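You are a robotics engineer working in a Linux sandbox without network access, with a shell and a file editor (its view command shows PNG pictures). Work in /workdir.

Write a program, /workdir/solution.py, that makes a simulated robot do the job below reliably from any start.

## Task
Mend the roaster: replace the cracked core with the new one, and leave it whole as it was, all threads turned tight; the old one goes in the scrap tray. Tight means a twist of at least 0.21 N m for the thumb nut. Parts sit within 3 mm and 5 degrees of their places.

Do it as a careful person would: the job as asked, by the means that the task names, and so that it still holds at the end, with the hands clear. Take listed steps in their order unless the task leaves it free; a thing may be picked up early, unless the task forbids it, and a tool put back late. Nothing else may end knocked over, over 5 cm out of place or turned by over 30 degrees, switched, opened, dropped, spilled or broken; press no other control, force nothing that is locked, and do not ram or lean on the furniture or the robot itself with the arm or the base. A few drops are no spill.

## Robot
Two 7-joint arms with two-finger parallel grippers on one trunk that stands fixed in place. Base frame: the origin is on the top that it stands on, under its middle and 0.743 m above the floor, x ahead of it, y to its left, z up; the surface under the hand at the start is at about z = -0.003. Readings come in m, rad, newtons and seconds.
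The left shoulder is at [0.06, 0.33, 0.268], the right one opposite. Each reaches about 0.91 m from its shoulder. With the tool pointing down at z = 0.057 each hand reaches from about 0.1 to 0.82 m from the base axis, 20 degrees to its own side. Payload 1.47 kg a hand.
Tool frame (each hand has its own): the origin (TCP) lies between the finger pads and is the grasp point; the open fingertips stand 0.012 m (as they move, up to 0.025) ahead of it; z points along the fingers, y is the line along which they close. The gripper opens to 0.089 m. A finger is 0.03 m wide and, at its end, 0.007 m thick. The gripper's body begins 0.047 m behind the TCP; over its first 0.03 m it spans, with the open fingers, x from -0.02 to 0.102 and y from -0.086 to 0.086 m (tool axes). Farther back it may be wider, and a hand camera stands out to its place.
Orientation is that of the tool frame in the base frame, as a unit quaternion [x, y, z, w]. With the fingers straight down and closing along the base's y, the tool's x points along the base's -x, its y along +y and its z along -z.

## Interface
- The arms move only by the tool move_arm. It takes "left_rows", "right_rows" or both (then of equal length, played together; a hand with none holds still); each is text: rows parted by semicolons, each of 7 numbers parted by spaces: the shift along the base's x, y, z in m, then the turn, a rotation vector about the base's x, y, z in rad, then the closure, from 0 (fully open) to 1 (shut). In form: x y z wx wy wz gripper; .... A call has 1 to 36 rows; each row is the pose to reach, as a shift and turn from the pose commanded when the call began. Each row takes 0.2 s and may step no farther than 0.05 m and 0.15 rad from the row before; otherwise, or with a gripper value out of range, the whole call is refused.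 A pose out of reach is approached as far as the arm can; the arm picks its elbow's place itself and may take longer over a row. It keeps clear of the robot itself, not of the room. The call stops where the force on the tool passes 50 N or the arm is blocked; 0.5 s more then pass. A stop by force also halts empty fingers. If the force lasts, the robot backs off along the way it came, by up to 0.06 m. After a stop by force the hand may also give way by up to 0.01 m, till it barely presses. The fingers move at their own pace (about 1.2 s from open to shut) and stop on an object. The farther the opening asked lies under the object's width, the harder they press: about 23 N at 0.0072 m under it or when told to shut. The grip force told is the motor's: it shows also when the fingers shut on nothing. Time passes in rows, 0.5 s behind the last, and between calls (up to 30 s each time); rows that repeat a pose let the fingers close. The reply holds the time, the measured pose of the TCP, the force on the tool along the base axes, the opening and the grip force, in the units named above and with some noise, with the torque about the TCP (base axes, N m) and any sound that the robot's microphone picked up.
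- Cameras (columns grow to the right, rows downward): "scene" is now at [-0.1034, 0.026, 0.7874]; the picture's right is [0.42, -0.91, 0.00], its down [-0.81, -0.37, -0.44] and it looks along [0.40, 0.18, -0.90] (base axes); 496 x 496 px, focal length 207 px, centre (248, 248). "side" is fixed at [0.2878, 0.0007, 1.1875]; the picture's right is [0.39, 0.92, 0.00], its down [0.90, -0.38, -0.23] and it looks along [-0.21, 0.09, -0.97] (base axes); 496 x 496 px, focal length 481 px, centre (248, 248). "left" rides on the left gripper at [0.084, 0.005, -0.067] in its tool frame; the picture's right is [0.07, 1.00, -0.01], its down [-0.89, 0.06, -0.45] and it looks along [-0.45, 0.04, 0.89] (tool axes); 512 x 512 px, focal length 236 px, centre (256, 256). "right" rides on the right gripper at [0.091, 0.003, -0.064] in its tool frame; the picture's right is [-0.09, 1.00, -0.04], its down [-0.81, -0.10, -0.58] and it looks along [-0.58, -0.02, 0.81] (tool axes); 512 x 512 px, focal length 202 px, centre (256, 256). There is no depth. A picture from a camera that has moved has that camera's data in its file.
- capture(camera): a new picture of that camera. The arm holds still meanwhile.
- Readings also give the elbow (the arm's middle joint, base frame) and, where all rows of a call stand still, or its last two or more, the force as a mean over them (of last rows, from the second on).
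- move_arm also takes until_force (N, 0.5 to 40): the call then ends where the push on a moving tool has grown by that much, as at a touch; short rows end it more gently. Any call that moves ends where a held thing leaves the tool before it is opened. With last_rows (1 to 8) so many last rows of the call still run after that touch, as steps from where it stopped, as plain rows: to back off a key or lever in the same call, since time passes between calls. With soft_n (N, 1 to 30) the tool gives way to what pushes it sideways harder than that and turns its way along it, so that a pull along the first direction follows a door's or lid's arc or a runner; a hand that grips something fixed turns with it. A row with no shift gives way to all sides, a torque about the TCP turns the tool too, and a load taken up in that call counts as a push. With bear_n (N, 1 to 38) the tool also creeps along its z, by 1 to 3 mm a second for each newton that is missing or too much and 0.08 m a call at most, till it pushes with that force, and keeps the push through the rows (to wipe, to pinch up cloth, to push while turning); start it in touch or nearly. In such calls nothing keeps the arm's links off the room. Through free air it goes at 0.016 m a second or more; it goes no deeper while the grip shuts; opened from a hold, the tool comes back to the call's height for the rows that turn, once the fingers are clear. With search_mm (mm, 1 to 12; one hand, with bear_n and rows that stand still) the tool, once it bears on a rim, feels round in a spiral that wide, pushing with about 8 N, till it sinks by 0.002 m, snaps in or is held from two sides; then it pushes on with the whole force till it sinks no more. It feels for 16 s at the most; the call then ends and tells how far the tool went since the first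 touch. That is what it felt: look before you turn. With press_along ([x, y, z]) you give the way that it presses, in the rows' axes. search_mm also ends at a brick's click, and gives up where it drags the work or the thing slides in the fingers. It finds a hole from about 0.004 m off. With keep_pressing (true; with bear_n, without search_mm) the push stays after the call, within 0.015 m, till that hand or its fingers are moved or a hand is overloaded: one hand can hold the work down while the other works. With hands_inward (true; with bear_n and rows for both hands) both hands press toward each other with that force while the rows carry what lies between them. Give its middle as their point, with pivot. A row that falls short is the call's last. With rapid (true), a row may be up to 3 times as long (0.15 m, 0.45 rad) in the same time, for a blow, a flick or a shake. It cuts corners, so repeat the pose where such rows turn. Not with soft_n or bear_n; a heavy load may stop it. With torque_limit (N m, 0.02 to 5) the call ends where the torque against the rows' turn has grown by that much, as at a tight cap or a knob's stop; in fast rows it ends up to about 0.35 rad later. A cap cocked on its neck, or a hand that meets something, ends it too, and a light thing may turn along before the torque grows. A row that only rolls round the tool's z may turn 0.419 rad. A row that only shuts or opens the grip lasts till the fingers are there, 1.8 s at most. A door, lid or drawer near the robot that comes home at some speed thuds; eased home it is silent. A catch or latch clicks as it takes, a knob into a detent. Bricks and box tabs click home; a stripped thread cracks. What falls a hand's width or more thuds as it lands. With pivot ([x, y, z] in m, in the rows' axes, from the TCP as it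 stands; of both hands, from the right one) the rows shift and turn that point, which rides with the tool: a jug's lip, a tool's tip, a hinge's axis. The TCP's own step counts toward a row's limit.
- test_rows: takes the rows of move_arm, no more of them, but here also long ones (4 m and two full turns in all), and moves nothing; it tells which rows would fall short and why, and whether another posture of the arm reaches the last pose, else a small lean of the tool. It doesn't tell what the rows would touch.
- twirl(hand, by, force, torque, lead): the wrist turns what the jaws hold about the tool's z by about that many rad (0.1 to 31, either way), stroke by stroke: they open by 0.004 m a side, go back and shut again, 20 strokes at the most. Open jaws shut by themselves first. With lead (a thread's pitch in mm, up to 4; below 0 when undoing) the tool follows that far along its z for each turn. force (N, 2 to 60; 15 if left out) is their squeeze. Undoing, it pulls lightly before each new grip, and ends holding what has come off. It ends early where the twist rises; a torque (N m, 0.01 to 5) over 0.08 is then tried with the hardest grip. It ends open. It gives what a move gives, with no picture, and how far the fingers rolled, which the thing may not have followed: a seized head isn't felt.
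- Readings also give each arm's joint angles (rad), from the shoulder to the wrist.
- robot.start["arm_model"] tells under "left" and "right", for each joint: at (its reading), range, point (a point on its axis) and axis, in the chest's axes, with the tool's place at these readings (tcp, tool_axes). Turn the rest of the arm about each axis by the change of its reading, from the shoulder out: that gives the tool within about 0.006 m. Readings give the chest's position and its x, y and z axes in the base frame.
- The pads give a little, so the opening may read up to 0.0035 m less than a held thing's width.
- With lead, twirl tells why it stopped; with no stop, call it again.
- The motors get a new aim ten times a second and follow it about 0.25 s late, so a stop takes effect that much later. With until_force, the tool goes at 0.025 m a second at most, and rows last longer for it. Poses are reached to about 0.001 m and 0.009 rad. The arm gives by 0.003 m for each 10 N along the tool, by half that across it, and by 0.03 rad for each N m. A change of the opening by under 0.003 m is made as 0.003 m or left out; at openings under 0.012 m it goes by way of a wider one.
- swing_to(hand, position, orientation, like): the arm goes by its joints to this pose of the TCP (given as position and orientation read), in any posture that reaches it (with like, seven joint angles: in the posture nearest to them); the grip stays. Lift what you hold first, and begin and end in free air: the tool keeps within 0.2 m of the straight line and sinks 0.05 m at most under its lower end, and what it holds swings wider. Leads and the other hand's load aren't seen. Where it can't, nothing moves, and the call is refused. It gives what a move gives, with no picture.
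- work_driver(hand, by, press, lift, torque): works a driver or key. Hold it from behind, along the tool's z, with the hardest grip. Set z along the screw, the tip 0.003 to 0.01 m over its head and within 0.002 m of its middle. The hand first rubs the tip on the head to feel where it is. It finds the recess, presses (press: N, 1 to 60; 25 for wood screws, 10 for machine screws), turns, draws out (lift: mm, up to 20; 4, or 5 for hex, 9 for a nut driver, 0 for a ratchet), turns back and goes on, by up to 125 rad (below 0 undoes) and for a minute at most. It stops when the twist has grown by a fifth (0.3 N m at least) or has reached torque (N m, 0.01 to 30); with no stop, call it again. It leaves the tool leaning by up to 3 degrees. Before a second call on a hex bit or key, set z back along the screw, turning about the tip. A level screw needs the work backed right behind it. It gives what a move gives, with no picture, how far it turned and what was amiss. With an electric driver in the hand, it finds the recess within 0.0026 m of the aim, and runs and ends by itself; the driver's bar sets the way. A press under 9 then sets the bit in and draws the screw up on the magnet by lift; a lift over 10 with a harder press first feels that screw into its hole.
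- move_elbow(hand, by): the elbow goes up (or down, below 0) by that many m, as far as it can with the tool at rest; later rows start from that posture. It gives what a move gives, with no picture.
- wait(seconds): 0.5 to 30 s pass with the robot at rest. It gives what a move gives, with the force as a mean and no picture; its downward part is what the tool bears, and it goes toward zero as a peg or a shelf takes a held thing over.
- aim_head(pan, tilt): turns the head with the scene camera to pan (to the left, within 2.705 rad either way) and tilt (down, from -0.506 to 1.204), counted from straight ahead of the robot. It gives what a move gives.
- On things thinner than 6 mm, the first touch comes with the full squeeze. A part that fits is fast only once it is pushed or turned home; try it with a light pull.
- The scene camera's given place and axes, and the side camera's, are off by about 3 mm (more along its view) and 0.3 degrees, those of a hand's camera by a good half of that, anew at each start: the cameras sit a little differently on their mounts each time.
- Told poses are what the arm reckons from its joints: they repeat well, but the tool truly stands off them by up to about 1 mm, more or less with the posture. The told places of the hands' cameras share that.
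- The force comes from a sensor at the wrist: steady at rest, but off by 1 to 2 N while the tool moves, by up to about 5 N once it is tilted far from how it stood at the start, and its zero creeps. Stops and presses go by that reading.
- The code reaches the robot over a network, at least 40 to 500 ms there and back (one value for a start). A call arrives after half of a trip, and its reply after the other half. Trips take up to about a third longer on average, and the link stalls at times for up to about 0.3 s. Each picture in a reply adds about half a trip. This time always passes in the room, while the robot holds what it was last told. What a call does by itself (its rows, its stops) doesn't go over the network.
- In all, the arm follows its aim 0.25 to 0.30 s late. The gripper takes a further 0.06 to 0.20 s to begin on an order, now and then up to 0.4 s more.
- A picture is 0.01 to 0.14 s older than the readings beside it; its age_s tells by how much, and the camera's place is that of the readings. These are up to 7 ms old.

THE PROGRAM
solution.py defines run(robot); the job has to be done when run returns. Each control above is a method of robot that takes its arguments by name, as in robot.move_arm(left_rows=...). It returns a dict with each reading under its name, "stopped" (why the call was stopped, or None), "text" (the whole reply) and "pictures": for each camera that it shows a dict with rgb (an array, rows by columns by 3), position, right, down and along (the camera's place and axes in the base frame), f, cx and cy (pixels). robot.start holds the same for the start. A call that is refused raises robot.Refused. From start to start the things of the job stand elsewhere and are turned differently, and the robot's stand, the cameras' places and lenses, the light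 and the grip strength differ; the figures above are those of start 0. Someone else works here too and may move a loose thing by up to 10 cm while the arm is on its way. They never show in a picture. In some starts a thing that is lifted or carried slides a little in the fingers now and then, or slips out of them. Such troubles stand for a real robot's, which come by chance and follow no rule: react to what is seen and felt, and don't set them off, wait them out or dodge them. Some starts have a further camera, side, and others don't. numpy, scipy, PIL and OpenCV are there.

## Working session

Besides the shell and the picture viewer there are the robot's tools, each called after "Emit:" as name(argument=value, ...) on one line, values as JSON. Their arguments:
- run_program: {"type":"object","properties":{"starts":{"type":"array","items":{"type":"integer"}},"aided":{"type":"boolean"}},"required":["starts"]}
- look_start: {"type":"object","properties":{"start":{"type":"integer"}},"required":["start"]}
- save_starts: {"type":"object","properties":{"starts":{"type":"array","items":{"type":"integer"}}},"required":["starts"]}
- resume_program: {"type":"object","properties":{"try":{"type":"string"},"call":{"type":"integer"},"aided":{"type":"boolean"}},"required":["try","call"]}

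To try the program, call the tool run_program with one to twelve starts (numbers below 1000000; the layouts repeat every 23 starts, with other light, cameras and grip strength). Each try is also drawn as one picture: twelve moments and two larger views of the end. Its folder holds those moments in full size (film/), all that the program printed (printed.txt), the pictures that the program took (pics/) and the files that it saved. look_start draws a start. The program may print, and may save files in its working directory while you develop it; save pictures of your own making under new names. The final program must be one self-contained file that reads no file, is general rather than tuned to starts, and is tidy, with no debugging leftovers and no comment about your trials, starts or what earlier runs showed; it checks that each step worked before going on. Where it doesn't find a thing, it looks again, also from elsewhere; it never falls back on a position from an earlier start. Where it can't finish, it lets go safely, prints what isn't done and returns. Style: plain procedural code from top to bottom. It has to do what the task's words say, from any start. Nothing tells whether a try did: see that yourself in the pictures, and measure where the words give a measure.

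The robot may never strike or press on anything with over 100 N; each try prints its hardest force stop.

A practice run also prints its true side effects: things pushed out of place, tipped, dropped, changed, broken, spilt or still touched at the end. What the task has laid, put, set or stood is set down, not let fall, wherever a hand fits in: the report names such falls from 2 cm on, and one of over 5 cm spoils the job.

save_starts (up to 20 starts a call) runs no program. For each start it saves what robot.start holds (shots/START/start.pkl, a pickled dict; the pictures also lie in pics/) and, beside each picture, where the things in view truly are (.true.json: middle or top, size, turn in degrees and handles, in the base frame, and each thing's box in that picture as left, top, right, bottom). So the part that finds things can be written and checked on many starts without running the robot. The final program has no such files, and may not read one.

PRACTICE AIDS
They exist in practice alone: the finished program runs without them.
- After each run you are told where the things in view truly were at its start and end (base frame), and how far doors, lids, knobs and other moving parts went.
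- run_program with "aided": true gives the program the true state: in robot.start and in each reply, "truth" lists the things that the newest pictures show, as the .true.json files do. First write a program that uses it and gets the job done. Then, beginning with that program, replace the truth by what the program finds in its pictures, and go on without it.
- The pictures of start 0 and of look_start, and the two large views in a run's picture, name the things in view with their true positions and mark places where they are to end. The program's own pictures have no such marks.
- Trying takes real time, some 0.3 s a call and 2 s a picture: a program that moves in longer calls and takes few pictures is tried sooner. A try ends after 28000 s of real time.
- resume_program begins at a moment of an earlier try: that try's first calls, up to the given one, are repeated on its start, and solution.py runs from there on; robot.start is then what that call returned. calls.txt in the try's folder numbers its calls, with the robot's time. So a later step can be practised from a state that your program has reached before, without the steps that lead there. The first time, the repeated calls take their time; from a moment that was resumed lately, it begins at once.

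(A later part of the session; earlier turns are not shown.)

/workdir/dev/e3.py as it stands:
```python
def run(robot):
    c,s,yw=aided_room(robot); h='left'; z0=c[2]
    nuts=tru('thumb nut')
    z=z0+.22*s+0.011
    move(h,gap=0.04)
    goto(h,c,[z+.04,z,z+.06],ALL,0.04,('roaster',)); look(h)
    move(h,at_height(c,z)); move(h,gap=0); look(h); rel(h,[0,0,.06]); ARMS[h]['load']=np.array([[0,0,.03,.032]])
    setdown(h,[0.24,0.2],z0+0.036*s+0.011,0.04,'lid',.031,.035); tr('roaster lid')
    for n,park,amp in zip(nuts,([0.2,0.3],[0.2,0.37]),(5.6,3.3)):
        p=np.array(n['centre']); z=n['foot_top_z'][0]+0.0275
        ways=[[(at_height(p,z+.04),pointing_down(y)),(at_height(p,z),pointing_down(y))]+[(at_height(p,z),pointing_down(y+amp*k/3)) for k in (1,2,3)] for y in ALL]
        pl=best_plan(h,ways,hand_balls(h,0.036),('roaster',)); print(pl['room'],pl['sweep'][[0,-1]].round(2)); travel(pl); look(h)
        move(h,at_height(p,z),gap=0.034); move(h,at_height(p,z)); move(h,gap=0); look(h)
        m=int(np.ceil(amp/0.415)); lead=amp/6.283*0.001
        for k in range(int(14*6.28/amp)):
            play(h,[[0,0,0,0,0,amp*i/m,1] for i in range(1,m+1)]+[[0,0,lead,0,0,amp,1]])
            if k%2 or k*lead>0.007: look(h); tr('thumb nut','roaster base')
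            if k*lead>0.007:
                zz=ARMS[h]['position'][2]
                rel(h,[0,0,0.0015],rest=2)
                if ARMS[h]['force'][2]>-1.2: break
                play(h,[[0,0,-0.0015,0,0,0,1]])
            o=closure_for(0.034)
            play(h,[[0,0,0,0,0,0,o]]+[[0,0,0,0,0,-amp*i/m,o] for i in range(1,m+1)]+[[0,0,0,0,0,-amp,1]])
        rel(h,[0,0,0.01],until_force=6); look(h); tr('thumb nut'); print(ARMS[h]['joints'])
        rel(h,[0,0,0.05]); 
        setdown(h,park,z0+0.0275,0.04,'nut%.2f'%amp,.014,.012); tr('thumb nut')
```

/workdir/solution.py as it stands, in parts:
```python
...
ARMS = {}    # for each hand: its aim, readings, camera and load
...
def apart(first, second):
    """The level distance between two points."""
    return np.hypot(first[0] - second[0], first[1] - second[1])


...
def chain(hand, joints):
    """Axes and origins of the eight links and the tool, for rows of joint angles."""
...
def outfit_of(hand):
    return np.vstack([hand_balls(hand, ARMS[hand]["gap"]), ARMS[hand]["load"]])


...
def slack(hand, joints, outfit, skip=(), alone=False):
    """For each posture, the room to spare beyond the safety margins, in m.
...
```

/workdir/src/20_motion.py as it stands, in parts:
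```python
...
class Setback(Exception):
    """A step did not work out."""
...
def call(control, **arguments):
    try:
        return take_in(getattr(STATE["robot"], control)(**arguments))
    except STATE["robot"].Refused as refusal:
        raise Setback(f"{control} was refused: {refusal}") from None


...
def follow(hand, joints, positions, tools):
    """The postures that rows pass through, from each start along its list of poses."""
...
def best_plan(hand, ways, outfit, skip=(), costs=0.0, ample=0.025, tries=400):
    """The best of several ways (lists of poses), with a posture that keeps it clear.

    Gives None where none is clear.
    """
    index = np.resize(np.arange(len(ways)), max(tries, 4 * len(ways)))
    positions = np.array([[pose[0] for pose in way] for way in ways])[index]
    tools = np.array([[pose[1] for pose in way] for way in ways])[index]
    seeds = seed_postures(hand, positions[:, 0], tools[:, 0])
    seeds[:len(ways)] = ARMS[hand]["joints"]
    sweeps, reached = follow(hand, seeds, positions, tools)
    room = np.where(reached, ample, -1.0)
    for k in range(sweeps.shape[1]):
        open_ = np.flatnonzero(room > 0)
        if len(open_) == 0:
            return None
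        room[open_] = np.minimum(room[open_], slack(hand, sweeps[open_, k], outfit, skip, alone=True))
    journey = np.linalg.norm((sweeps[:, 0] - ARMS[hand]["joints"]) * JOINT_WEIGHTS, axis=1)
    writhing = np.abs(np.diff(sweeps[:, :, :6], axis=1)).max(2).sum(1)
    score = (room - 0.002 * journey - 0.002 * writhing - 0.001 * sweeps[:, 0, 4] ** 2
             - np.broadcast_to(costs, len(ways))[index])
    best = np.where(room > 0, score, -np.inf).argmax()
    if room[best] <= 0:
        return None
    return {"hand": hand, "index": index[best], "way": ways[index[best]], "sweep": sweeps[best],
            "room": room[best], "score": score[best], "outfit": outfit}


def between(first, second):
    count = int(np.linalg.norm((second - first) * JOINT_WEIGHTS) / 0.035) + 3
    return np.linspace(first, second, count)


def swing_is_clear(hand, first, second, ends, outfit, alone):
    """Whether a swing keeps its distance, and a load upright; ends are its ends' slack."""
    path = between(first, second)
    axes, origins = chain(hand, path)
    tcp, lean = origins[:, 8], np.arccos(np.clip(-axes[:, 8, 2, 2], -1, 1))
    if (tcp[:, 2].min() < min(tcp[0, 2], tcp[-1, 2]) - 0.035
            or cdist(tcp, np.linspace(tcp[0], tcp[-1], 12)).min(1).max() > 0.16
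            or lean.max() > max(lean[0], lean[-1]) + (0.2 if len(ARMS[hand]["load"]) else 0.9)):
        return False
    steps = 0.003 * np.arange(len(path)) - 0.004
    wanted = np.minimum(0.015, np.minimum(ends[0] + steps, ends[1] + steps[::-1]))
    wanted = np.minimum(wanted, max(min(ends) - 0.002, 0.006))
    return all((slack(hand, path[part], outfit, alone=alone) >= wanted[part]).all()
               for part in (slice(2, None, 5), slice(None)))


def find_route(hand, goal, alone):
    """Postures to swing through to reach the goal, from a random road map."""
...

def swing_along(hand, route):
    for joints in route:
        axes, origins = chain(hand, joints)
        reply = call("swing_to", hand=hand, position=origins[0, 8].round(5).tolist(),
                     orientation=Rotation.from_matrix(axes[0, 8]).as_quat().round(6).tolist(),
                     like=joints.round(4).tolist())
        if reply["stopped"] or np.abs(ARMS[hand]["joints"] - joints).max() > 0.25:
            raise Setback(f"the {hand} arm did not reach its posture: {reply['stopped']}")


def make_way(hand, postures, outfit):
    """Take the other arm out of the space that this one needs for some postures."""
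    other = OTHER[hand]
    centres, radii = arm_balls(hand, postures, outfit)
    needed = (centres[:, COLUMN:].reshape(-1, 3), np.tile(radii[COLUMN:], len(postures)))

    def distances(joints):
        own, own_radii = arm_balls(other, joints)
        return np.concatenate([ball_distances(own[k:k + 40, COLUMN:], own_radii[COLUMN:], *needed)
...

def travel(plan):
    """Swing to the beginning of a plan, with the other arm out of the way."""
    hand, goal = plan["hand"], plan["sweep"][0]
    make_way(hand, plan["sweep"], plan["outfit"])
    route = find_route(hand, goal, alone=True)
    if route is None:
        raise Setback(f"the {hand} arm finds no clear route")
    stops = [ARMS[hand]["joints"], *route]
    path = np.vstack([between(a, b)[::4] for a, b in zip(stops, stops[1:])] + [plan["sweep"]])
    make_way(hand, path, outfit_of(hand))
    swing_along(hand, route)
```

Emit:
run_program(starts=[2], aided=true)

```text
start 2: the program ran to its end; ended at 52 s after 28 calls; force stops 0; side effects: none; picture: runs/007_start2/film.png
truly, at the start (base frame, m): roaster base middle [0.173, -0.145, 0.084], turned -78.0 degrees; new core middle [-0.011, 0.139, 0.056], turned -69.0 degrees; roaster jacket middle [0.179, -0.144, 0.103], turned -78.0 degrees; clamp yoke middle [0.179, -0.144, 0.155], turned -78.0 degrees; roaster lid middle [0.179, -0.144, 0.19], turned -78.0 degrees; thumb nut middle [0.164, -0.075, 0.168], turned -78.0 degrees; thumb nut middle [0.194, -0.212, 0.168], turned -78.0 degrees; scrap tray top [0.215, -0.467, 0.001], turned -89.0 degrees; leaflet middle [0.413, -0.057, 0.119], turned -71.0 degrees
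truly, at the end (base frame, m): roaster base middle [0.173, -0.145, 0.084], turned -78.0 degrees; new core middle [-0.011, 0.139, 0.056], turned -69.0 degrees; roaster jacket middle [0.179, -0.144, 0.103], turned -78.0 degrees; clamp yoke middle [0.179, -0.144, 0.155], turned -78.0 degrees; roaster lid middle [0.179, -0.144, 0.19], turned -78.0 degrees; thumb nut middle [0.164, -0.075, 0.168], turned -78.0 degrees; thumb nut middle [0.194, -0.212, 0.168], turned -78.0 degrees; scrap tray top [0.215, -0.467, 0.001], turned -89.0 degrees; leaflet middle [0.413, -0.057, 0.119], turned -71.0 degrees; wire basket middle [0.411, 0.354, 0.054], turned -95.0 degrees
e [ 2.71  1.43 -2.17  2.88  0.95  1.58 -0.5 ] step 0.16 slack 0.029 err [ 0.    0.01 -0.    0.    0.    0.    0.  ]  
route1 26.8 [0.24 0.2  0.29] like [ 2.58  1.29 -2.54  2.51  0.59  1.82 -0.49] step 0.38 slack 0.058 err [-0.03  0.03  0.    0.    0.01  0.02 -0.02]  
route1 28.9 [ 0.18 -0.14  0.3 ] like [ 2.63  0.71 -1.74  1.75  0.7   1.55 -1.03] step 0.79 slack 0.042 err [ 0.01 -0.04  0.02 -0.   -0.04 -0.02  0.02]  
route2 34.1 [0.24 0.2  0.29] like [ 2.41  1.4  -2.52  2.49  0.66  1.93  2.75] step 3.76 slack 0.027 err [-0.07  0.04  0.   -0.01  0.02  0.05 -0.06]  
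route2 35.8 [0.24 0.2  0.1 ] like [ 2.65  1.61 -1.97  2.93  1.19  1.69  2.8 ] step 0.55 slack 0.023 err [-0.    0.   -0.    0.    0.    0.   -0.01]  
back 37.6 [0.24 0.2  0.29] like [ 2.4   1.41 -2.52  2.49  0.66  1.94  2.75] step 0.55 slack 0.027 err [-0.07  0.05 -0.   -0.01  0.02  0.05 -0.06]  
back 41.9 [0.44 0.13 0.41] like [ 2.26  0.39 -2.09  1.65  0.34  1.69 -0.24] step 2.93 slack 0.068 err [-0.05  0.04  0.01 -0.    0.03  0.01 -0.03]  
back 44.1 [0.49 0.06 0.37] like [ 1.47  0.25 -1.08  1.46  0.22  1.56 -0.95] step 0.99 slack 0.031 err [-0.05 -0.02  0.08 -0.   -0.03 -0.    0.02]  
back 46.8 [ 0.35 -0.03  0.41] like [ 0.7  -0.    0.19  1.51  0.    1.64 -2.41] step 1.48 slack 0.085 err [ 0.24  0.   -0.23  0.    0.    0.    0.  ]  
-0.1 [46.59] every row is in reach
-0.15 [-1.23] every row is in reach
-0.2 [-18.93] left hand would fall short: row 1 (row 1: the arm is stretched; short by 0.045 m and 0.0 rad; no clear posture reaches the last pose from here; it does with the tool turned by [-0.524, 0.087, 0.0] rad about the base axes)
-0.25 [-14.3] left hand would fall short: row 1 (row 1: the arm is stretched; short by 0.095 m and 0.0 rad; no clear posture reaches the last pose from here; it does with the tool turned by [-0.419, -0.314, 0.0] rad about the base axes)
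wall 49.9 [0.24 0.12 0.29] like [ 0.74 -0.7   0.1   2.45  0.07  1.39 -2.36] step 0.94 slack -0.002 err [ 0.  0. -0.  0.  0.  0.  0.]  
wall 52.3 [0.22 0.14 0.27] like [ 0.74 -0.83  0.1   2.58  0.07  1.39 -2.36] step 0.13 slack -0.028 err [-0.13 -0.01  0.1  -0.    0.07  0.01 -0.08] stopped (left hand): the arm was blocked (forearm on something outside); the commanded pose is now the measured one ['the left forearm leant on something, up to 55 N', 'hardest press of base, trunk or arm so far: 54 N', 'stops so far: 1', 'stopped (left hand): the arm was blocked (forearm on something outside); the commanded pose is now the measured one']
```

```bash
cd /workdir; head -14 $(ls -d runs/* | tail -1)/printed.txt
```

```text
null 1.7 [ 0.35 -0.03  0.41] like [ 0.7   0.    0.19  1.51  0.    1.64 -2.41] step 0.10 slack 0.085 err [ 0.04 -0.   -0.04  0.    0.   -0.   -0.  ]  
null 3.2 [ 0.35 -0.03  0.41] like [ 1.1   0.   -0.21  1.51  0.    1.64 -2.41] step 0.36 slack 0.085 err [-0.36  0.    0.36  0.    0.    0.    0.  ]  
null 5.0 [ 0.35 -0.03  0.41] like [ 1.5   0.   -0.61  1.51  0.    1.64 -2.41] step 0.76 slack 0.085 err [-0.76  0.    0.76  0.    0.    0.    0.  ]  
null 7.2 [ 0.35 -0.03  0.41] like [ 1.9   0.   -1.01  1.51  0.    1.64 -2.41] step 1.16 slack 0.085 err [-1.16  0.    1.16  0.    0.    0.    0.  ]  
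null 8.3 [ 0.35 -0.03  0.41] like [ 0.7   0.    0.19  1.51  0.    1.64 -2.41] step 0.04 slack 0.085 err [ 0.04  0.   -0.04  0.    0.    0.    0.  ]  
null 9.7 [ 0.35 -0.03  0.41] like [ 0.3   0.    0.59  1.51  0.    1.64 -2.41] step 0.44 slack 0.085 err [ 0.44  0.   -0.44  0.    0.    0.    0.  ]  
null 11.7 [ 0.35 -0.03  0.41] like [-0.1   0.    0.99  1.51  0.    1.64 -2.41] step 0.84 slack 0.085 err [ 0.84  0.   -0.84  0.    0.   -0.    0.  ]  
null 14.0 [ 0.35 -0.03  0.41] like [-0.5   0.    1.39  1.51  0.    1.64 -2.41] step 1.24 slack 0.085 err [ 1.24  0.   -1.24  0.    0.   -0.    0.  ]  
null 15.1 [ 0.35 -0.03  0.41] like [ 0.7   0.    0.19  1.51  0.    1.64 -2.41] step 0.04 slack 0.085 err [ 0.04  0.   -0.04  0.    0.   -0.    0.  ]  
route0 18.4 [0.49 0.16 0.22] like [ 1.95  0.07 -1.61  2.07  0.08  1.08 -1.82] step 1.76 slack 0.029 err [ 0.03  0.02 -0.04  0.    0.02 -0.   -0.01]  
route0 20.8 [0.41 0.21 0.28] like [ 2.21  0.72 -2.2   2.2   0.57  1.44 -0.6 ] step 1.24 slack 0.040 err [ 0.02 -0.02 -0.01  0.01 -0.01 -0.01  0.01]  
route0 22.6 [0.24 0.2  0.23] like [ 2.63  1.37 -2.43  2.68  0.7   1.72 -0.49] step 0.66 slack 0.051 err [-0.02  0.02  0.01 -0.    0.01  0.02 -0.02]  
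route0 24.1 [0.24 0.2  0.1 ] like [ 2.74  1.41 -2.02  2.95  1.11  1.5  -0.5 ] step 0.41 slack 0.020 err [ 0. -0.  0. -0. -0.  0. -0.]  
route1 25.4 [0.24 0.2  0.14] like [ 2.71  1.43 -2.17  2.88  0.95  1.58 -0.5 ] step 0.16 slack 0.029 err [ 0.    0.01 -0.    0.    0.    0.    0.  ]  
```

```bash
cd /workdir; python3 - <<'E'
s=open('src/20_motion.py').read()
s=s.replace('''    if (tcp[:, 2].min() < min(tcp[0, 2], tcp[-1, 2]) - 0.035
''','''    # With the upper arm upright the robot cannot trade joint 1 against joint 3.
    traded = abs((second - first) @ [1, 0, -1, 0, 0, 0, 0]) * np.mean(np.abs(path[:, 1]) < 0.12)
    if (traded > 0.4 or apart(tcp.T, ARMS[hand]["shoulder"]).min() < 0.11
            or tcp[:, 2].min() < min(tcp[0, 2], tcp[-1, 2]) - 0.035
''')
a=s.index('def swing_along'); b=s.index('def make_way')
s=s[:a]+'''def swing_along(hand, route):
    """Swing through the stops of a route; False where the arm strays from it."""
    stops = [ARMS[hand]["joints"], *route]
    for first, second in zip(stops, stops[1:]):
        parts = int(np.abs(second - first)[:6].max() / 1.3) + 1
        for joints in np.linspace(first, second, parts + 1)[1:]:
            axes, origins = chain(hand, joints)
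            reply = call("swing_to", hand=hand, position=origins[0, 8].round(5).tolist(),
                         orientation=Rotation.from_matrix(axes[0, 8]).as_quat().round(6).tolist(),
                         like=joints.round(4).tolist())
            if reply["stopped"]:
                raise Setback(f"the {hand} arm was stopped on its way: {reply['stopped']}")
            if np.abs(ARMS[hand]["joints"] - joints).max() > 0.14:
                return False
    return True


'''+s[b:]
a=s.index('def travel')
s=s[:a]+'''def travel(plan):
    """Swing to the beginning of a plan, with the other arm out of the way."""
    hand = plan["hand"]
    for _ in range(5):
        route = find_route(hand, plan["sweep"][0], alone=True)
        if route is None:
            break
        stops = [ARMS[hand]["joints"], *route]
        path = np.vstack([between(a, b)[::4] for a, b in zip(stops, stops[1:])] + [plan["sweep"]])
        make_way(hand, path, np.vstack([outfit_of(hand), plan["outfit"]]))
        if swing_along(hand, route) or still_clear(plan):
            return
    raise Setback(f"the {hand} arm finds no clear route")


def still_clear(plan):
    """Whether the hand is at a plan's beginning, in a posture that serves as well."""
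    hand = plan["hand"]
    positions, tools = (np.array([part]) for part in zip(*plan["way"]))
    if np.linalg.norm(positions[0, 0] - ARMS[hand]["position"]) > 0.005:
        return False
    sweeps, reached = follow(hand, ARMS[hand]["joints"], positions, tools)
    room = slack(hand, sweeps[0], plan["outfit"], plan["skip"]).min()
    return reached[0] and room > plan["room"] / 2
'''
s=s.replace('"outfit": outfit}','"outfit": outfit, "skip": skip}')
open('src/20_motion.py','w').write(s)
E
sed -i 's/\[0.24,0.2\],z0+0.036/[0.12,0.03],z0+0.036/; s/(\[0.2,0.3\],\[0.2,0.37\])/([0.2,0.02],[0.21,0.07])/' dev/e3.py
cat src/*.py dev/trace.py dev/aid.py dev/e3.py > solution.py
```

```text
(no output)
```

Emit:
run_program(starts=[2], aided=true)

```text
start 2: the program ran to its end; ended at 260 s after 116 calls; force stops 0; side effects: none; picture: runs/008_start2/film.png
truly, at the start (base frame, m): roaster base middle [0.173, -0.145, 0.084], turned -78.0 degrees; new core middle [-0.011, 0.139, 0.056], turned -69.0 degrees; roaster jacket middle [0.179, -0.144, 0.103], turned -78.0 degrees; clamp yoke middle [0.179, -0.144, 0.155], turned -78.0 degrees; roaster lid middle [0.179, -0.144, 0.19], turned -78.0 degrees; thumb nut middle [0.164, -0.075, 0.168], turned -78.0 degrees; thumb nut middle [0.194, -0.212, 0.168], turned -78.0 degrees; scrap tray top [0.215, -0.467, 0.001], turned -89.0 degrees; leaflet middle [0.413, -0.057, 0.119], turned -71.0 degrees
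truly, at the end (base frame, m): roaster base middle [0.173, -0.145, 0.084], turned -78.0 degrees; new core middle [-0.011, 0.139, 0.056], turned -69.0 degrees; roaster jacket middle [0.179, -0.144, 0.103], turned -78.0 degrees; clamp yoke middle [0.179, -0.144, 0.155], turned -78.0 degrees; roaster lid middle [0.12, 0.03, 0.014], turned 144.0 degrees; thumb nut middle [0.201, 0.02, 0.004], turned 19.0 degrees; thumb nut middle [0.21, 0.07, 0.004], turned 27.0 degrees; cracked core middle [0.179, -0.144, 0.084], turned -78.0 degrees; scrap tray top [0.215, -0.467, 0.001], turned -89.0 degrees; leaflet middle [0.413, -0.057, 0.119], turned -71.0 degrees; wire basket middle [0.411, 0.354, 0.054], turned -95.0 degrees
T roaster base [0.173, -0.145, 0.084] -78.0 0 [-0.004, 0.171] [0.163, 0.175, 0.175]
#101 240.4 move_arm left [0.1938,-0.2122,0.1942] yaw-1.84 F[-1.3,0.1,0.3] M[0.02,0.06,0.] g0.0257/28.8   
#102 243.0 move_arm left [0.1938,-0.2121,0.1943] yaw1.46 F[-2.9,-1.,0.] M[0.01,0.05,0.] g0.0257/27.6   
#103 None capture left   {'taken': ''}
     T thumb nut [0.201, 0.02, 0.004] 19.0 0 [-0.004, 0.012] [0.026, 0.026, 0.015]
     T thumb nut [0.194, -0.212, 0.174] -123.0 0 [0.167, 0.182] [0.026, 0.026, 0.015]
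     T roaster base [0.173, -0.145, 0.084] -78.0 0 [-0.004, 0.171] [0.163, 0.175, 0.175]
#104 244.9 move_arm left [0.1938,-0.2125,0.1959] yaw1.46 F[-2.69,0.22,-0.03] M[0.05,0.02,0.] g0.0257/28.0   
#105 246.1 move_arm left [0.1945,-0.2118,0.2066] yaw1.46 F[0.1,-0.2,-0.5] M[0.04,0.01,-0.01] g0.0257/28.0 {'until_force': 6}  
#106 None capture left   {'taken': ''}
     T thumb nut [0.201, 0.02, 0.004] 19.0 0 [-0.004, 0.012] [0.026, 0.026, 0.015]
     T thumb nut [0.195, -0.212, 0.186] -123.0 0 [0.178, 0.194] [0.026, 0.026, 0.015]
[ 1.843  0.365 -0.602  1.703  0.227  1.141  2.635]
#107 247.7 move_arm left [0.1944,-0.2115,0.2562] yaw1.46 F[0.5,-0.4,-0.3] M[0.08,0.07,0.] g0.0257/27.5   
plan 0.010731687381863593 [ 2.08 -0.55 -1.14  2.79 -0.76  0.76 -0.76] [ 1.98 -0.62 -0.99  2.76 -0.69  0.88 -0.8 ]
#108 251.7 swing_to left [0.2453,0.0233,0.2246] yaw-1.19 F[0.2,-0.1,-0.3] M[0.04,0.02,0.] g0.0257/27.6 q[1.85,-0.51,-0.73,2.4,-0.36,1.16,0.15] dq0.085   
#109 253.8 swing_to left [0.2099,0.07,0.0738] yaw-2.36 F[0.2,0.,-0.3] M[0.01,0.04,0.] g0.0257/27.6 q[2.03,-0.52,-1.09,2.8,-0.71,0.73,-0.79] dq0.050   
#110 None capture left   {'taken': ''}
#111 255.4 move_arm left [0.2101,0.0698,0.0311] yaw-2.36 F[0.,-0.2,-0.3] M[0.04,-0.01,0.] g0.0257/27.3   
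#112 256.9 move_arm left [0.2093,0.0703,0.0241] yaw-2.36 F[0.1,-0.2,-0.3] M[0.04,0.01,0.] g0.0251/28.1 {'until_force': 3} stopped in row 1 (left hand): the force on the tool changed by as much as was asked; the commanded pose now lies on the row's line, as far along as the tool got 
#113 258.3 move_arm left [0.2103,0.0696,0.0243] yaw-2.36 F[0.02,-0.11,-0.01] M[0.01,-0.01,-0.01] g0.0399/0.1   
#114 None capture left   {'taken': ''}
#115 259.9 move_arm left [0.2096,0.0699,0.0848] yaw-2.36 F[0.3,-0.3,-0.1] M[0.05,0.04,0.] g0.0399/0.1   
#116 None capture left   {'taken': ''}
     T thumb nut [0.201, 0.02, 0.004] 19.0 0 [-0.004, 0.012] [0.026, 0.026, 0.015]
     T thumb nut [0.21, 0.07, 0.004] 27.0 0 [-0.004, 0.012] [0.026, 0.026, 0.015]
```

```bash
cd /workdir; grep -v -E 'capture|T roaster base \[0.173, -0.145, 0.084\] -78|T thumb nut \[0.194, -0.212, 0.168\] -78' $(ls -d runs/* | tail -1)/printed.txt | head -90 | cut -c1-170
```

```text
#1 2.5 move_arm left cpu0.8 [0.3906,-0.0268,0.4131] yaw3.14 F[0.,-0.01,-0.01] M[0.01,0.,0.] g0.0399/0.0   
plan 0.025 [ 0.96  0.05  0.37  1.9  -0.02  1.2  -2.37] [ 0.96  0.04  0.37  1.85 -0.01  1.26 -2.37]
#2 4.3 swing_to left [0.1789,-0.1443,0.2596] yaw2.58 F[0.2,-0.1,0.] M[0.01,0.03,0.] g0.0399/0.1 q[0.95,0.05,0.39,1.9,-0.02,1.2,-2.37] dq0.013   
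#4 6.0 move_arm left [0.1789,-0.1436,0.2192] yaw2.58 F[0.,-0.3,-0.1] M[0.04,-0.01,0.] g0.0399/0.1   
#5 7.8 move_arm left [0.1789,-0.1434,0.2191] yaw2.58 F[0.01,-0.13,-0.08] M[0.03,-0.04,-0.01] g0.0208/28.3   
#7 9.4 move_arm left [0.1789,-0.1434,0.2788] yaw2.58 F[0.1,-0.3,-0.7] M[0.04,0.01,-0.01] g0.0208/28.1   
plan 0.015753202617168425 [ 1.07 -0.33  0.33  2.8   0.17  0.66  1.49] [ 1.06 -0.42  0.32  2.76  0.18  0.79  1.47]
#8 14.8 swing_to left [0.1197,0.0303,0.2814] yaw0.24 F[0.5,-0.2,-0.6] M[0.04,0.08,0.01] g0.0208/28.0 q[1.02,-0.62,0.28,2.42,0.16,1.34,1.45] dq0.041   
#9 16.6 swing_to left [0.1202,0.0299,0.0917] yaw0.24 F[0.3,-0.2,-0.4] M[0.04,0.03,0.] g0.0208/28.0 q[1.06,-0.33,0.34,2.8,0.18,0.66,1.48] dq0.013   
#11 18.2 move_arm left [0.1193,0.0297,0.0498] yaw0.24 F[0.5,0.1,-0.5] M[-0.02,0.07,0.01] g0.0208/28.0   
#12 19.6 move_arm left [0.1195,0.0298,0.0425] yaw0.24 F[0.1,0.1,0.5] M[0.03,0.,0.01] g0.0208/27.9 {'until_force': 3} stopped in row 1 (left hand): the force on the tool c
#13 21.3 move_arm left [0.1198,0.0303,0.0425] yaw0.24 F[0.1,-0.15,0.12] M[0.03,0.02,0.] g0.0403/0.0   
#15 22.9 move_arm left [0.1199,0.0303,0.1028] yaw0.24 F[0.5,-0.4,0.1] M[0.05,0.07,0.] g0.0403/0.1   
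     T roaster lid [0.12, 0.03, 0.014] 144.0 0 [-0.004, 0.031] [0.059, 0.059, 0.035]
0.025 [[ 0.67 -0.21  0.61  2.22  0.13  1.09 -2.49]
 [-0.08 -0.5   1.28  2.27  0.55  1.1   2.78]]
#17 25.0 swing_to left [0.1198,0.0304,0.1822] yaw0.24 F[0.2,-0.3,0.] M[0.05,0.02,-0.01] g0.0403/0.0 q[1.04,-0.55,0.32,2.66,0.19,1.02,1.45] dq0.006   
#18 30.4 swing_to left [0.1639,-0.075,0.2276] yaw2.58 F[0.2,-0.2,-0.1] M[0.03,0.02,0.] g0.0403/0.0 q[0.73,-0.2,0.56,2.22,0.11,1.09,-2.48] dq0.058   
#20 32.6 move_arm left [0.1639,-0.0749,0.1874] yaw2.58 F[0.2,0.,0.1] M[0.,0.03,0.01] g0.0337/0.0   
#21 33.6 move_arm left [0.1639,-0.0749,0.1875] yaw2.58 F[0.1,0.,0.] M[0.,0.01,0.01] g0.0337/0.0   
#22 35.3 move_arm left [0.1637,-0.0753,0.1875] yaw2.58 F[-0.41,-0.89,0.03] M[0.04,-0.07,-0.08] g0.0248/27.9   
#24 39.5 move_arm left [0.1638,-0.0755,0.1885] yaw1.90 F[-1.5,-2.4,0.] M[-0.06,0.11,-0.03] g0.0248/28.2   
#25 44.9 move_arm left [0.164,-0.0753,0.1885] yaw2.58 F[-0.7,-1.,0.2] M[0.,0.01,-0.03] g0.0257/28.4   
#26 48.7 move_arm left [0.1637,-0.0755,0.1895] yaw1.90 F[-1.3,-2.8,0.2] M[-0.11,0.09,-0.02] g0.0251/27.8   
     T thumb nut [0.164, -0.075, 0.17] -155.0 0 [0.162, 0.177] [0.026, 0.026, 0.015]
#28 54.3 move_arm left [0.164,-0.0753,0.1893] yaw2.58 F[-0.8,-1.6,0.1] M[-0.03,0.01,-0.02] g0.0257/27.7   
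#29 58.1 move_arm left [0.1638,-0.0755,0.1901] yaw1.90 F[-1.4,-2.5,0.2] M[-0.09,0.11,-0.03] g0.0257/28.0   
#30 63.4 move_arm left [0.1642,-0.0754,0.1898] yaw2.57 F[-0.3,-0.4,0.2] M[0.05,-0.01,-0.01] g0.0248/27.8   
#31 67.2 move_arm left [0.1638,-0.0758,0.1906] yaw1.89 F[-1.2,-2.5,0.1] M[0.05,0.02,-0.03] g0.0248/27.5   
     T thumb nut [0.164, -0.075, 0.171] 126.0 0 [0.164, 0.179] [0.026, 0.026, 0.015]
#33 72.8 move_arm left [0.164,-0.0753,0.1906] yaw2.58 F[-0.4,-0.1,0.1] M[0.01,-0.03,-0.01] g0.0251/27.8   
#34 76.7 move_arm left [0.1638,-0.0756,0.1918] yaw1.89 F[-1.8,-3.,-0.3] M[0.1,-0.05,-0.01] g0.0251/28.0   
#35 82.5 move_arm left [0.1637,-0.0752,0.192] yaw2.58 F[-0.5,-1.1,0.] M[0.02,0.02,0.] g0.0257/28.4   
#36 86.3 move_arm left [0.1637,-0.0751,0.1927] yaw1.89 F[-0.1,0.3,0.6] M[0.,0.12,0.04] g0.0257/27.8   
     T thumb nut [0.164, -0.075, 0.173] 48.0 0 [0.165, 0.181] [0.026, 0.026, 0.015]
#38 92.1 move_arm left [0.1644,-0.0756,0.1932] yaw2.58 F[-0.2,-0.8,0.2] M[0.01,0.03,0.] g0.0251/27.6   
#39 95.9 move_arm left [0.1636,-0.0753,0.1942] yaw1.90 F[-1.2,1.3,3.2] M[0.09,0.02,-0.02] g0.0248/28.4   
#40 101.0 move_arm left [0.1643,-0.0755,0.1933] yaw2.58 F[0.1,-0.3,0.1] M[0.02,0.05,-0.03] g0.0251/28.3   
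#41 104.8 move_arm left [0.1642,-0.0758,0.1947] yaw1.90 F[-0.4,-0.6,0.] M[-0.01,0.03,0.01] g0.0251/28.1   
     T thumb nut [0.164, -0.075, 0.175] -32.0 0 [0.167, 0.183] [0.026, 0.026, 0.015]
#43 110.4 move_arm left [0.1645,-0.0757,0.1947] yaw2.58 F[0.3,-0.2,0.1] M[0.02,0.05,0.] g0.0257/27.4   
#44 114.2 move_arm left [0.1641,-0.0758,0.1949] yaw1.89 F[-0.5,-0.9,0.] M[0.,0.01,0.01] g0.0257/27.5   
     T thumb nut [0.164, -0.075, 0.174] -72.0 0 [0.166, 0.182] [0.026, 0.026, 0.015]
#46 116.1 move_arm left [0.164,-0.0751,0.1967] yaw1.89 F[-0.93,-1.28,-0.32] M[0.03,0.01,0.] g0.0257/28.3   
#47 117.3 move_arm left [0.1641,-0.0751,0.2075] yaw1.89 F[0.2,-0.1,-0.4] M[0.02,0.02,0.] g0.0257/28.3 {'until_force': 6}  
     T thumb nut [0.164, -0.074, 0.186] -74.0 1 [0.178, 0.194] [0.026, 0.026, 0.015]
     T thumb nut [0.193, -0.212, 0.168] -78.0 0 [0.16, 0.175] [0.026, 0.026, 0.015]
[ 0.072 -0.387  1.148  2.246  0.394  1.096  2.894]
#49 118.9 move_arm left [0.164,-0.0753,0.2575] yaw1.89 F[0.3,0.1,-0.6] M[0.,0.03,0.] g0.0257/27.8   
plan 0.020664449006319047 [ 0.52 -0.17  0.65  2.7   0.18  0.58 -1.61] [ 0.44 -0.29  0.73  2.67  0.3   0.72 -1.7 ]
#50 125.1 swing_to left [0.2004,0.0203,0.153] yaw-2.62 F[0.,-0.2,-0.2] M[0.04,0.,-0.01] g0.0251/27.8 q[0.54,-0.41,0.6,2.6,0.29,0.9,-1.71] dq0.006   
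#51 126.5 swing_to left [0.1999,0.0199,0.0734] yaw-2.62 F[0.1,-0.6,-0.4] M[0.09,0.03,0.] g0.0251/28.1 q[0.48,-0.17,0.69,2.7,0.19,0.59,-1.61] dq0.041   
#53 128.1 move_arm left [0.2003,0.0201,0.0318] yaw-2.62 F[0.,0.,-0.3] M[0.,0.01,0.01] g0.0251/28.1   
#54 129.6 move_arm left [0.2004,0.0202,0.0241] yaw-2.62 F[0.1,-0.2,-0.1] M[0.03,0.01,0.] g0.0251/28.2 {'until_force': 3} stopped in row 1 (left hand): the force on the to
#55 131.0 move_arm left [0.2003,0.0201,0.0242] yaw-2.62 F[0.15,-0.21,0.1] M[0.05,0.02,0.01] g0.0403/0.0   
#57 132.6 move_arm left [0.1995,0.0203,0.0845] yaw-2.62 F[0.4,0.1,0.1] M[0.,0.07,0.] g0.0403/0.1   
     T thumb nut [0.201, 0.02, 0.004] 19.0 0 [-0.004, 0.012] [0.026, 0.026, 0.015]
     T thumb nut [0.193, -0.212, 0.168] -78.0 0 [0.16, 0.175] [0.026, 0.026, 0.015]
0.025 [[ 1.53  0.3  -0.24  1.66  0.08  1.18 -0.56]
 [ 1.93  0.41 -0.7   1.73  0.29  1.11  2.59]]
#59 135.1 swing_to left [0.2006,-0.0027,0.2872] yaw-2.62 F[0.2,-0.7,0.2] M[0.09,0.02,-0.01] g0.0403/0.1 q[1.17,-0.4,0.,2.26,0.,1.27,-1.45] dq0.028   
#60 137.2 swing_to left [0.1775,-0.1918,0.2756] yaw-1.88 F[0.2,0.1,-0.3] M[-0.01,0.03,0.01] g0.0403/0.0 q[1.34,0.2,0.02,1.66,-0.01,1.29,-0.53] dq0.127   
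#61 138.6 swing_to left [0.1946,-0.2121,0.2275] yaw-1.85 F[0.,0.1,0.1] M[0.,-0.01,0.] g0.0403/0.0 q[1.52,0.3,-0.23,1.66,0.08,1.18,-0.57] dq0.008   
#63 140.2 move_arm left [0.193,-0.2117,0.1876] yaw-1.85 F[0.,0.,0.2] M[0.,-0.01,0.02] g0.0343/0.1   
#64 141.3 move_arm left [0.1939,-0.2122,0.1874] yaw-1.85 F[0.,-0.1,-0.2] M[0.02,-0.01,0.01] g0.0343/0.1   
#65 142.9 move_arm left [0.193,-0.2126,0.1872] yaw-1.85 F[-1.61,-0.02,0.23] M[0.05,0.04,-0.02] g0.0257/27.9   
#67 146.0 move_arm left [0.1931,-0.2119,0.1875] yaw1.47 F[-2.9,2.4,0.9] M[-0.01,0.01,-0.03] g0.0257/27.9   
#68 150.4 move_arm left [0.193,-0.2121,0.188] yaw-1.84 F[-2.7,1.3,0.2] M[0.03,-0.04,-0.02] g0.0251/28.1   
#69 153.0 move_arm left [0.1932,-0.2122,0.1885] yaw1.47 F[-3.4,0.,0.1] M[0.07,0.,-0.04] g0.0251/27.9   
     T thumb nut [0.201, 0.02, 0.004] 19.0 0 [-0.004, 0.012] [0.026, 0.026, 0.015]
     T thumb nut [0.193, -0.212, 0.169] -58.0 0 [0.161, 0.176] [0.026, 0.026, 0.015]
#71 157.4 move_arm left [0.1932,-0.2122,0.1885] yaw-1.84 F[-2.2,0.9,0.5] M[0.05,0.07,-0.01] g0.0248/27.4   
#72 160.1 move_arm left [0.1929,-0.212,0.1892] yaw1.46 F[-3.3,0.2,0.1] M[0.02,0.02,0.] g0.0248/27.7   
#73 164.1 move_arm left [0.193,-0.2117,0.1891] yaw-1.85 F[-2.3,0.8,0.6] M[0.1,0.05,-0.03] g0.0257/28.7   
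#74 166.7 move_arm left [0.1929,-0.2124,0.1896] yaw1.46 F[-2.9,-0.1,0.1] M[0.,-0.07,-0.02] g0.0257/27.6   
     T thumb nut [0.201, 0.02, 0.004] 19.0 0 [-0.004, 0.012] [0.026, 0.026, 0.015]
     T thumb nut [0.193, -0.212, 0.17] -40.0 0 [0.162, 0.177] [0.026, 0.026, 0.015]
#76 171.2 move_arm left [0.1929,-0.212,0.1891] yaw-1.84 F[-2.3,0.5,0.] M[0.02,0.06,0.02] g0.0251/27.7   
#77 173.8 move_arm left [0.193,-0.2121,0.1896] yaw1.46 F[-3.3,-0.4,0.] M[0.05,0.,0.] g0.0251/27.7   
#78 178.0 move_arm left [0.1932,-0.2119,0.1899] yaw-1.84 F[-2.2,1.,0.4] M[0.04,0.05,-0.02] g0.0248/28.2   
#79 180.6 move_arm left [0.193,-0.2124,0.1905] yaw1.46 F[-3.2,0.,0.3] M[0.01,-0.01,0.] g0.0248/28.0   
     T thumb nut [0.201, 0.02, 0.004] 19.0 0 [-0.004, 0.012] [0.026, 0.026, 0.015]
     T thumb nut [0.193, -0.212, 0.171] -21.0 0 [0.163, 0.178] [0.026, 0.026, 0.015]
#81 185.2 move_arm left [0.1932,-0.2118,0.19] yaw-1.84 F[-1.8,1.7,0.] M[0.06,0.03,0.] g0.0251/27.9   
#82 187.9 move_arm left [0.1929,-0.2122,0.1902] yaw1.46 F[-2.9,-0.4,-0.2] M[0.02,0.04,-0.01] g0.0251/28.3   
#83 192.1 move_arm left [0.1932,-0.2123,0.1909] yaw-1.84 F[-2.4,1.2,0.5] M[0.04,0.03,-0.01] g0.0257/28.0   
#84 194.7 move_arm left [0.1933,-0.2121,0.1914] yaw1.46 F[-3.4,-0.3,0.2] M[-0.04,-0.03,-0.02] g0.0257/28.2   
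     T thumb nut [0.201, 0.02, 0.004] 19.0 0 [-0.004, 0.012] [0.026, 0.026, 0.015]
     T thumb nut [0.194, -0.212, 0.172] -2.0 0 [0.164, 0.179] [0.026, 0.026, 0.015]
#86 199.2 move_arm left [0.1932,-0.2121,0.1914] yaw-1.84 F[-2.6,0.,0.2] M[0.01,0.01,0.01] g0.0248/27.8   
```

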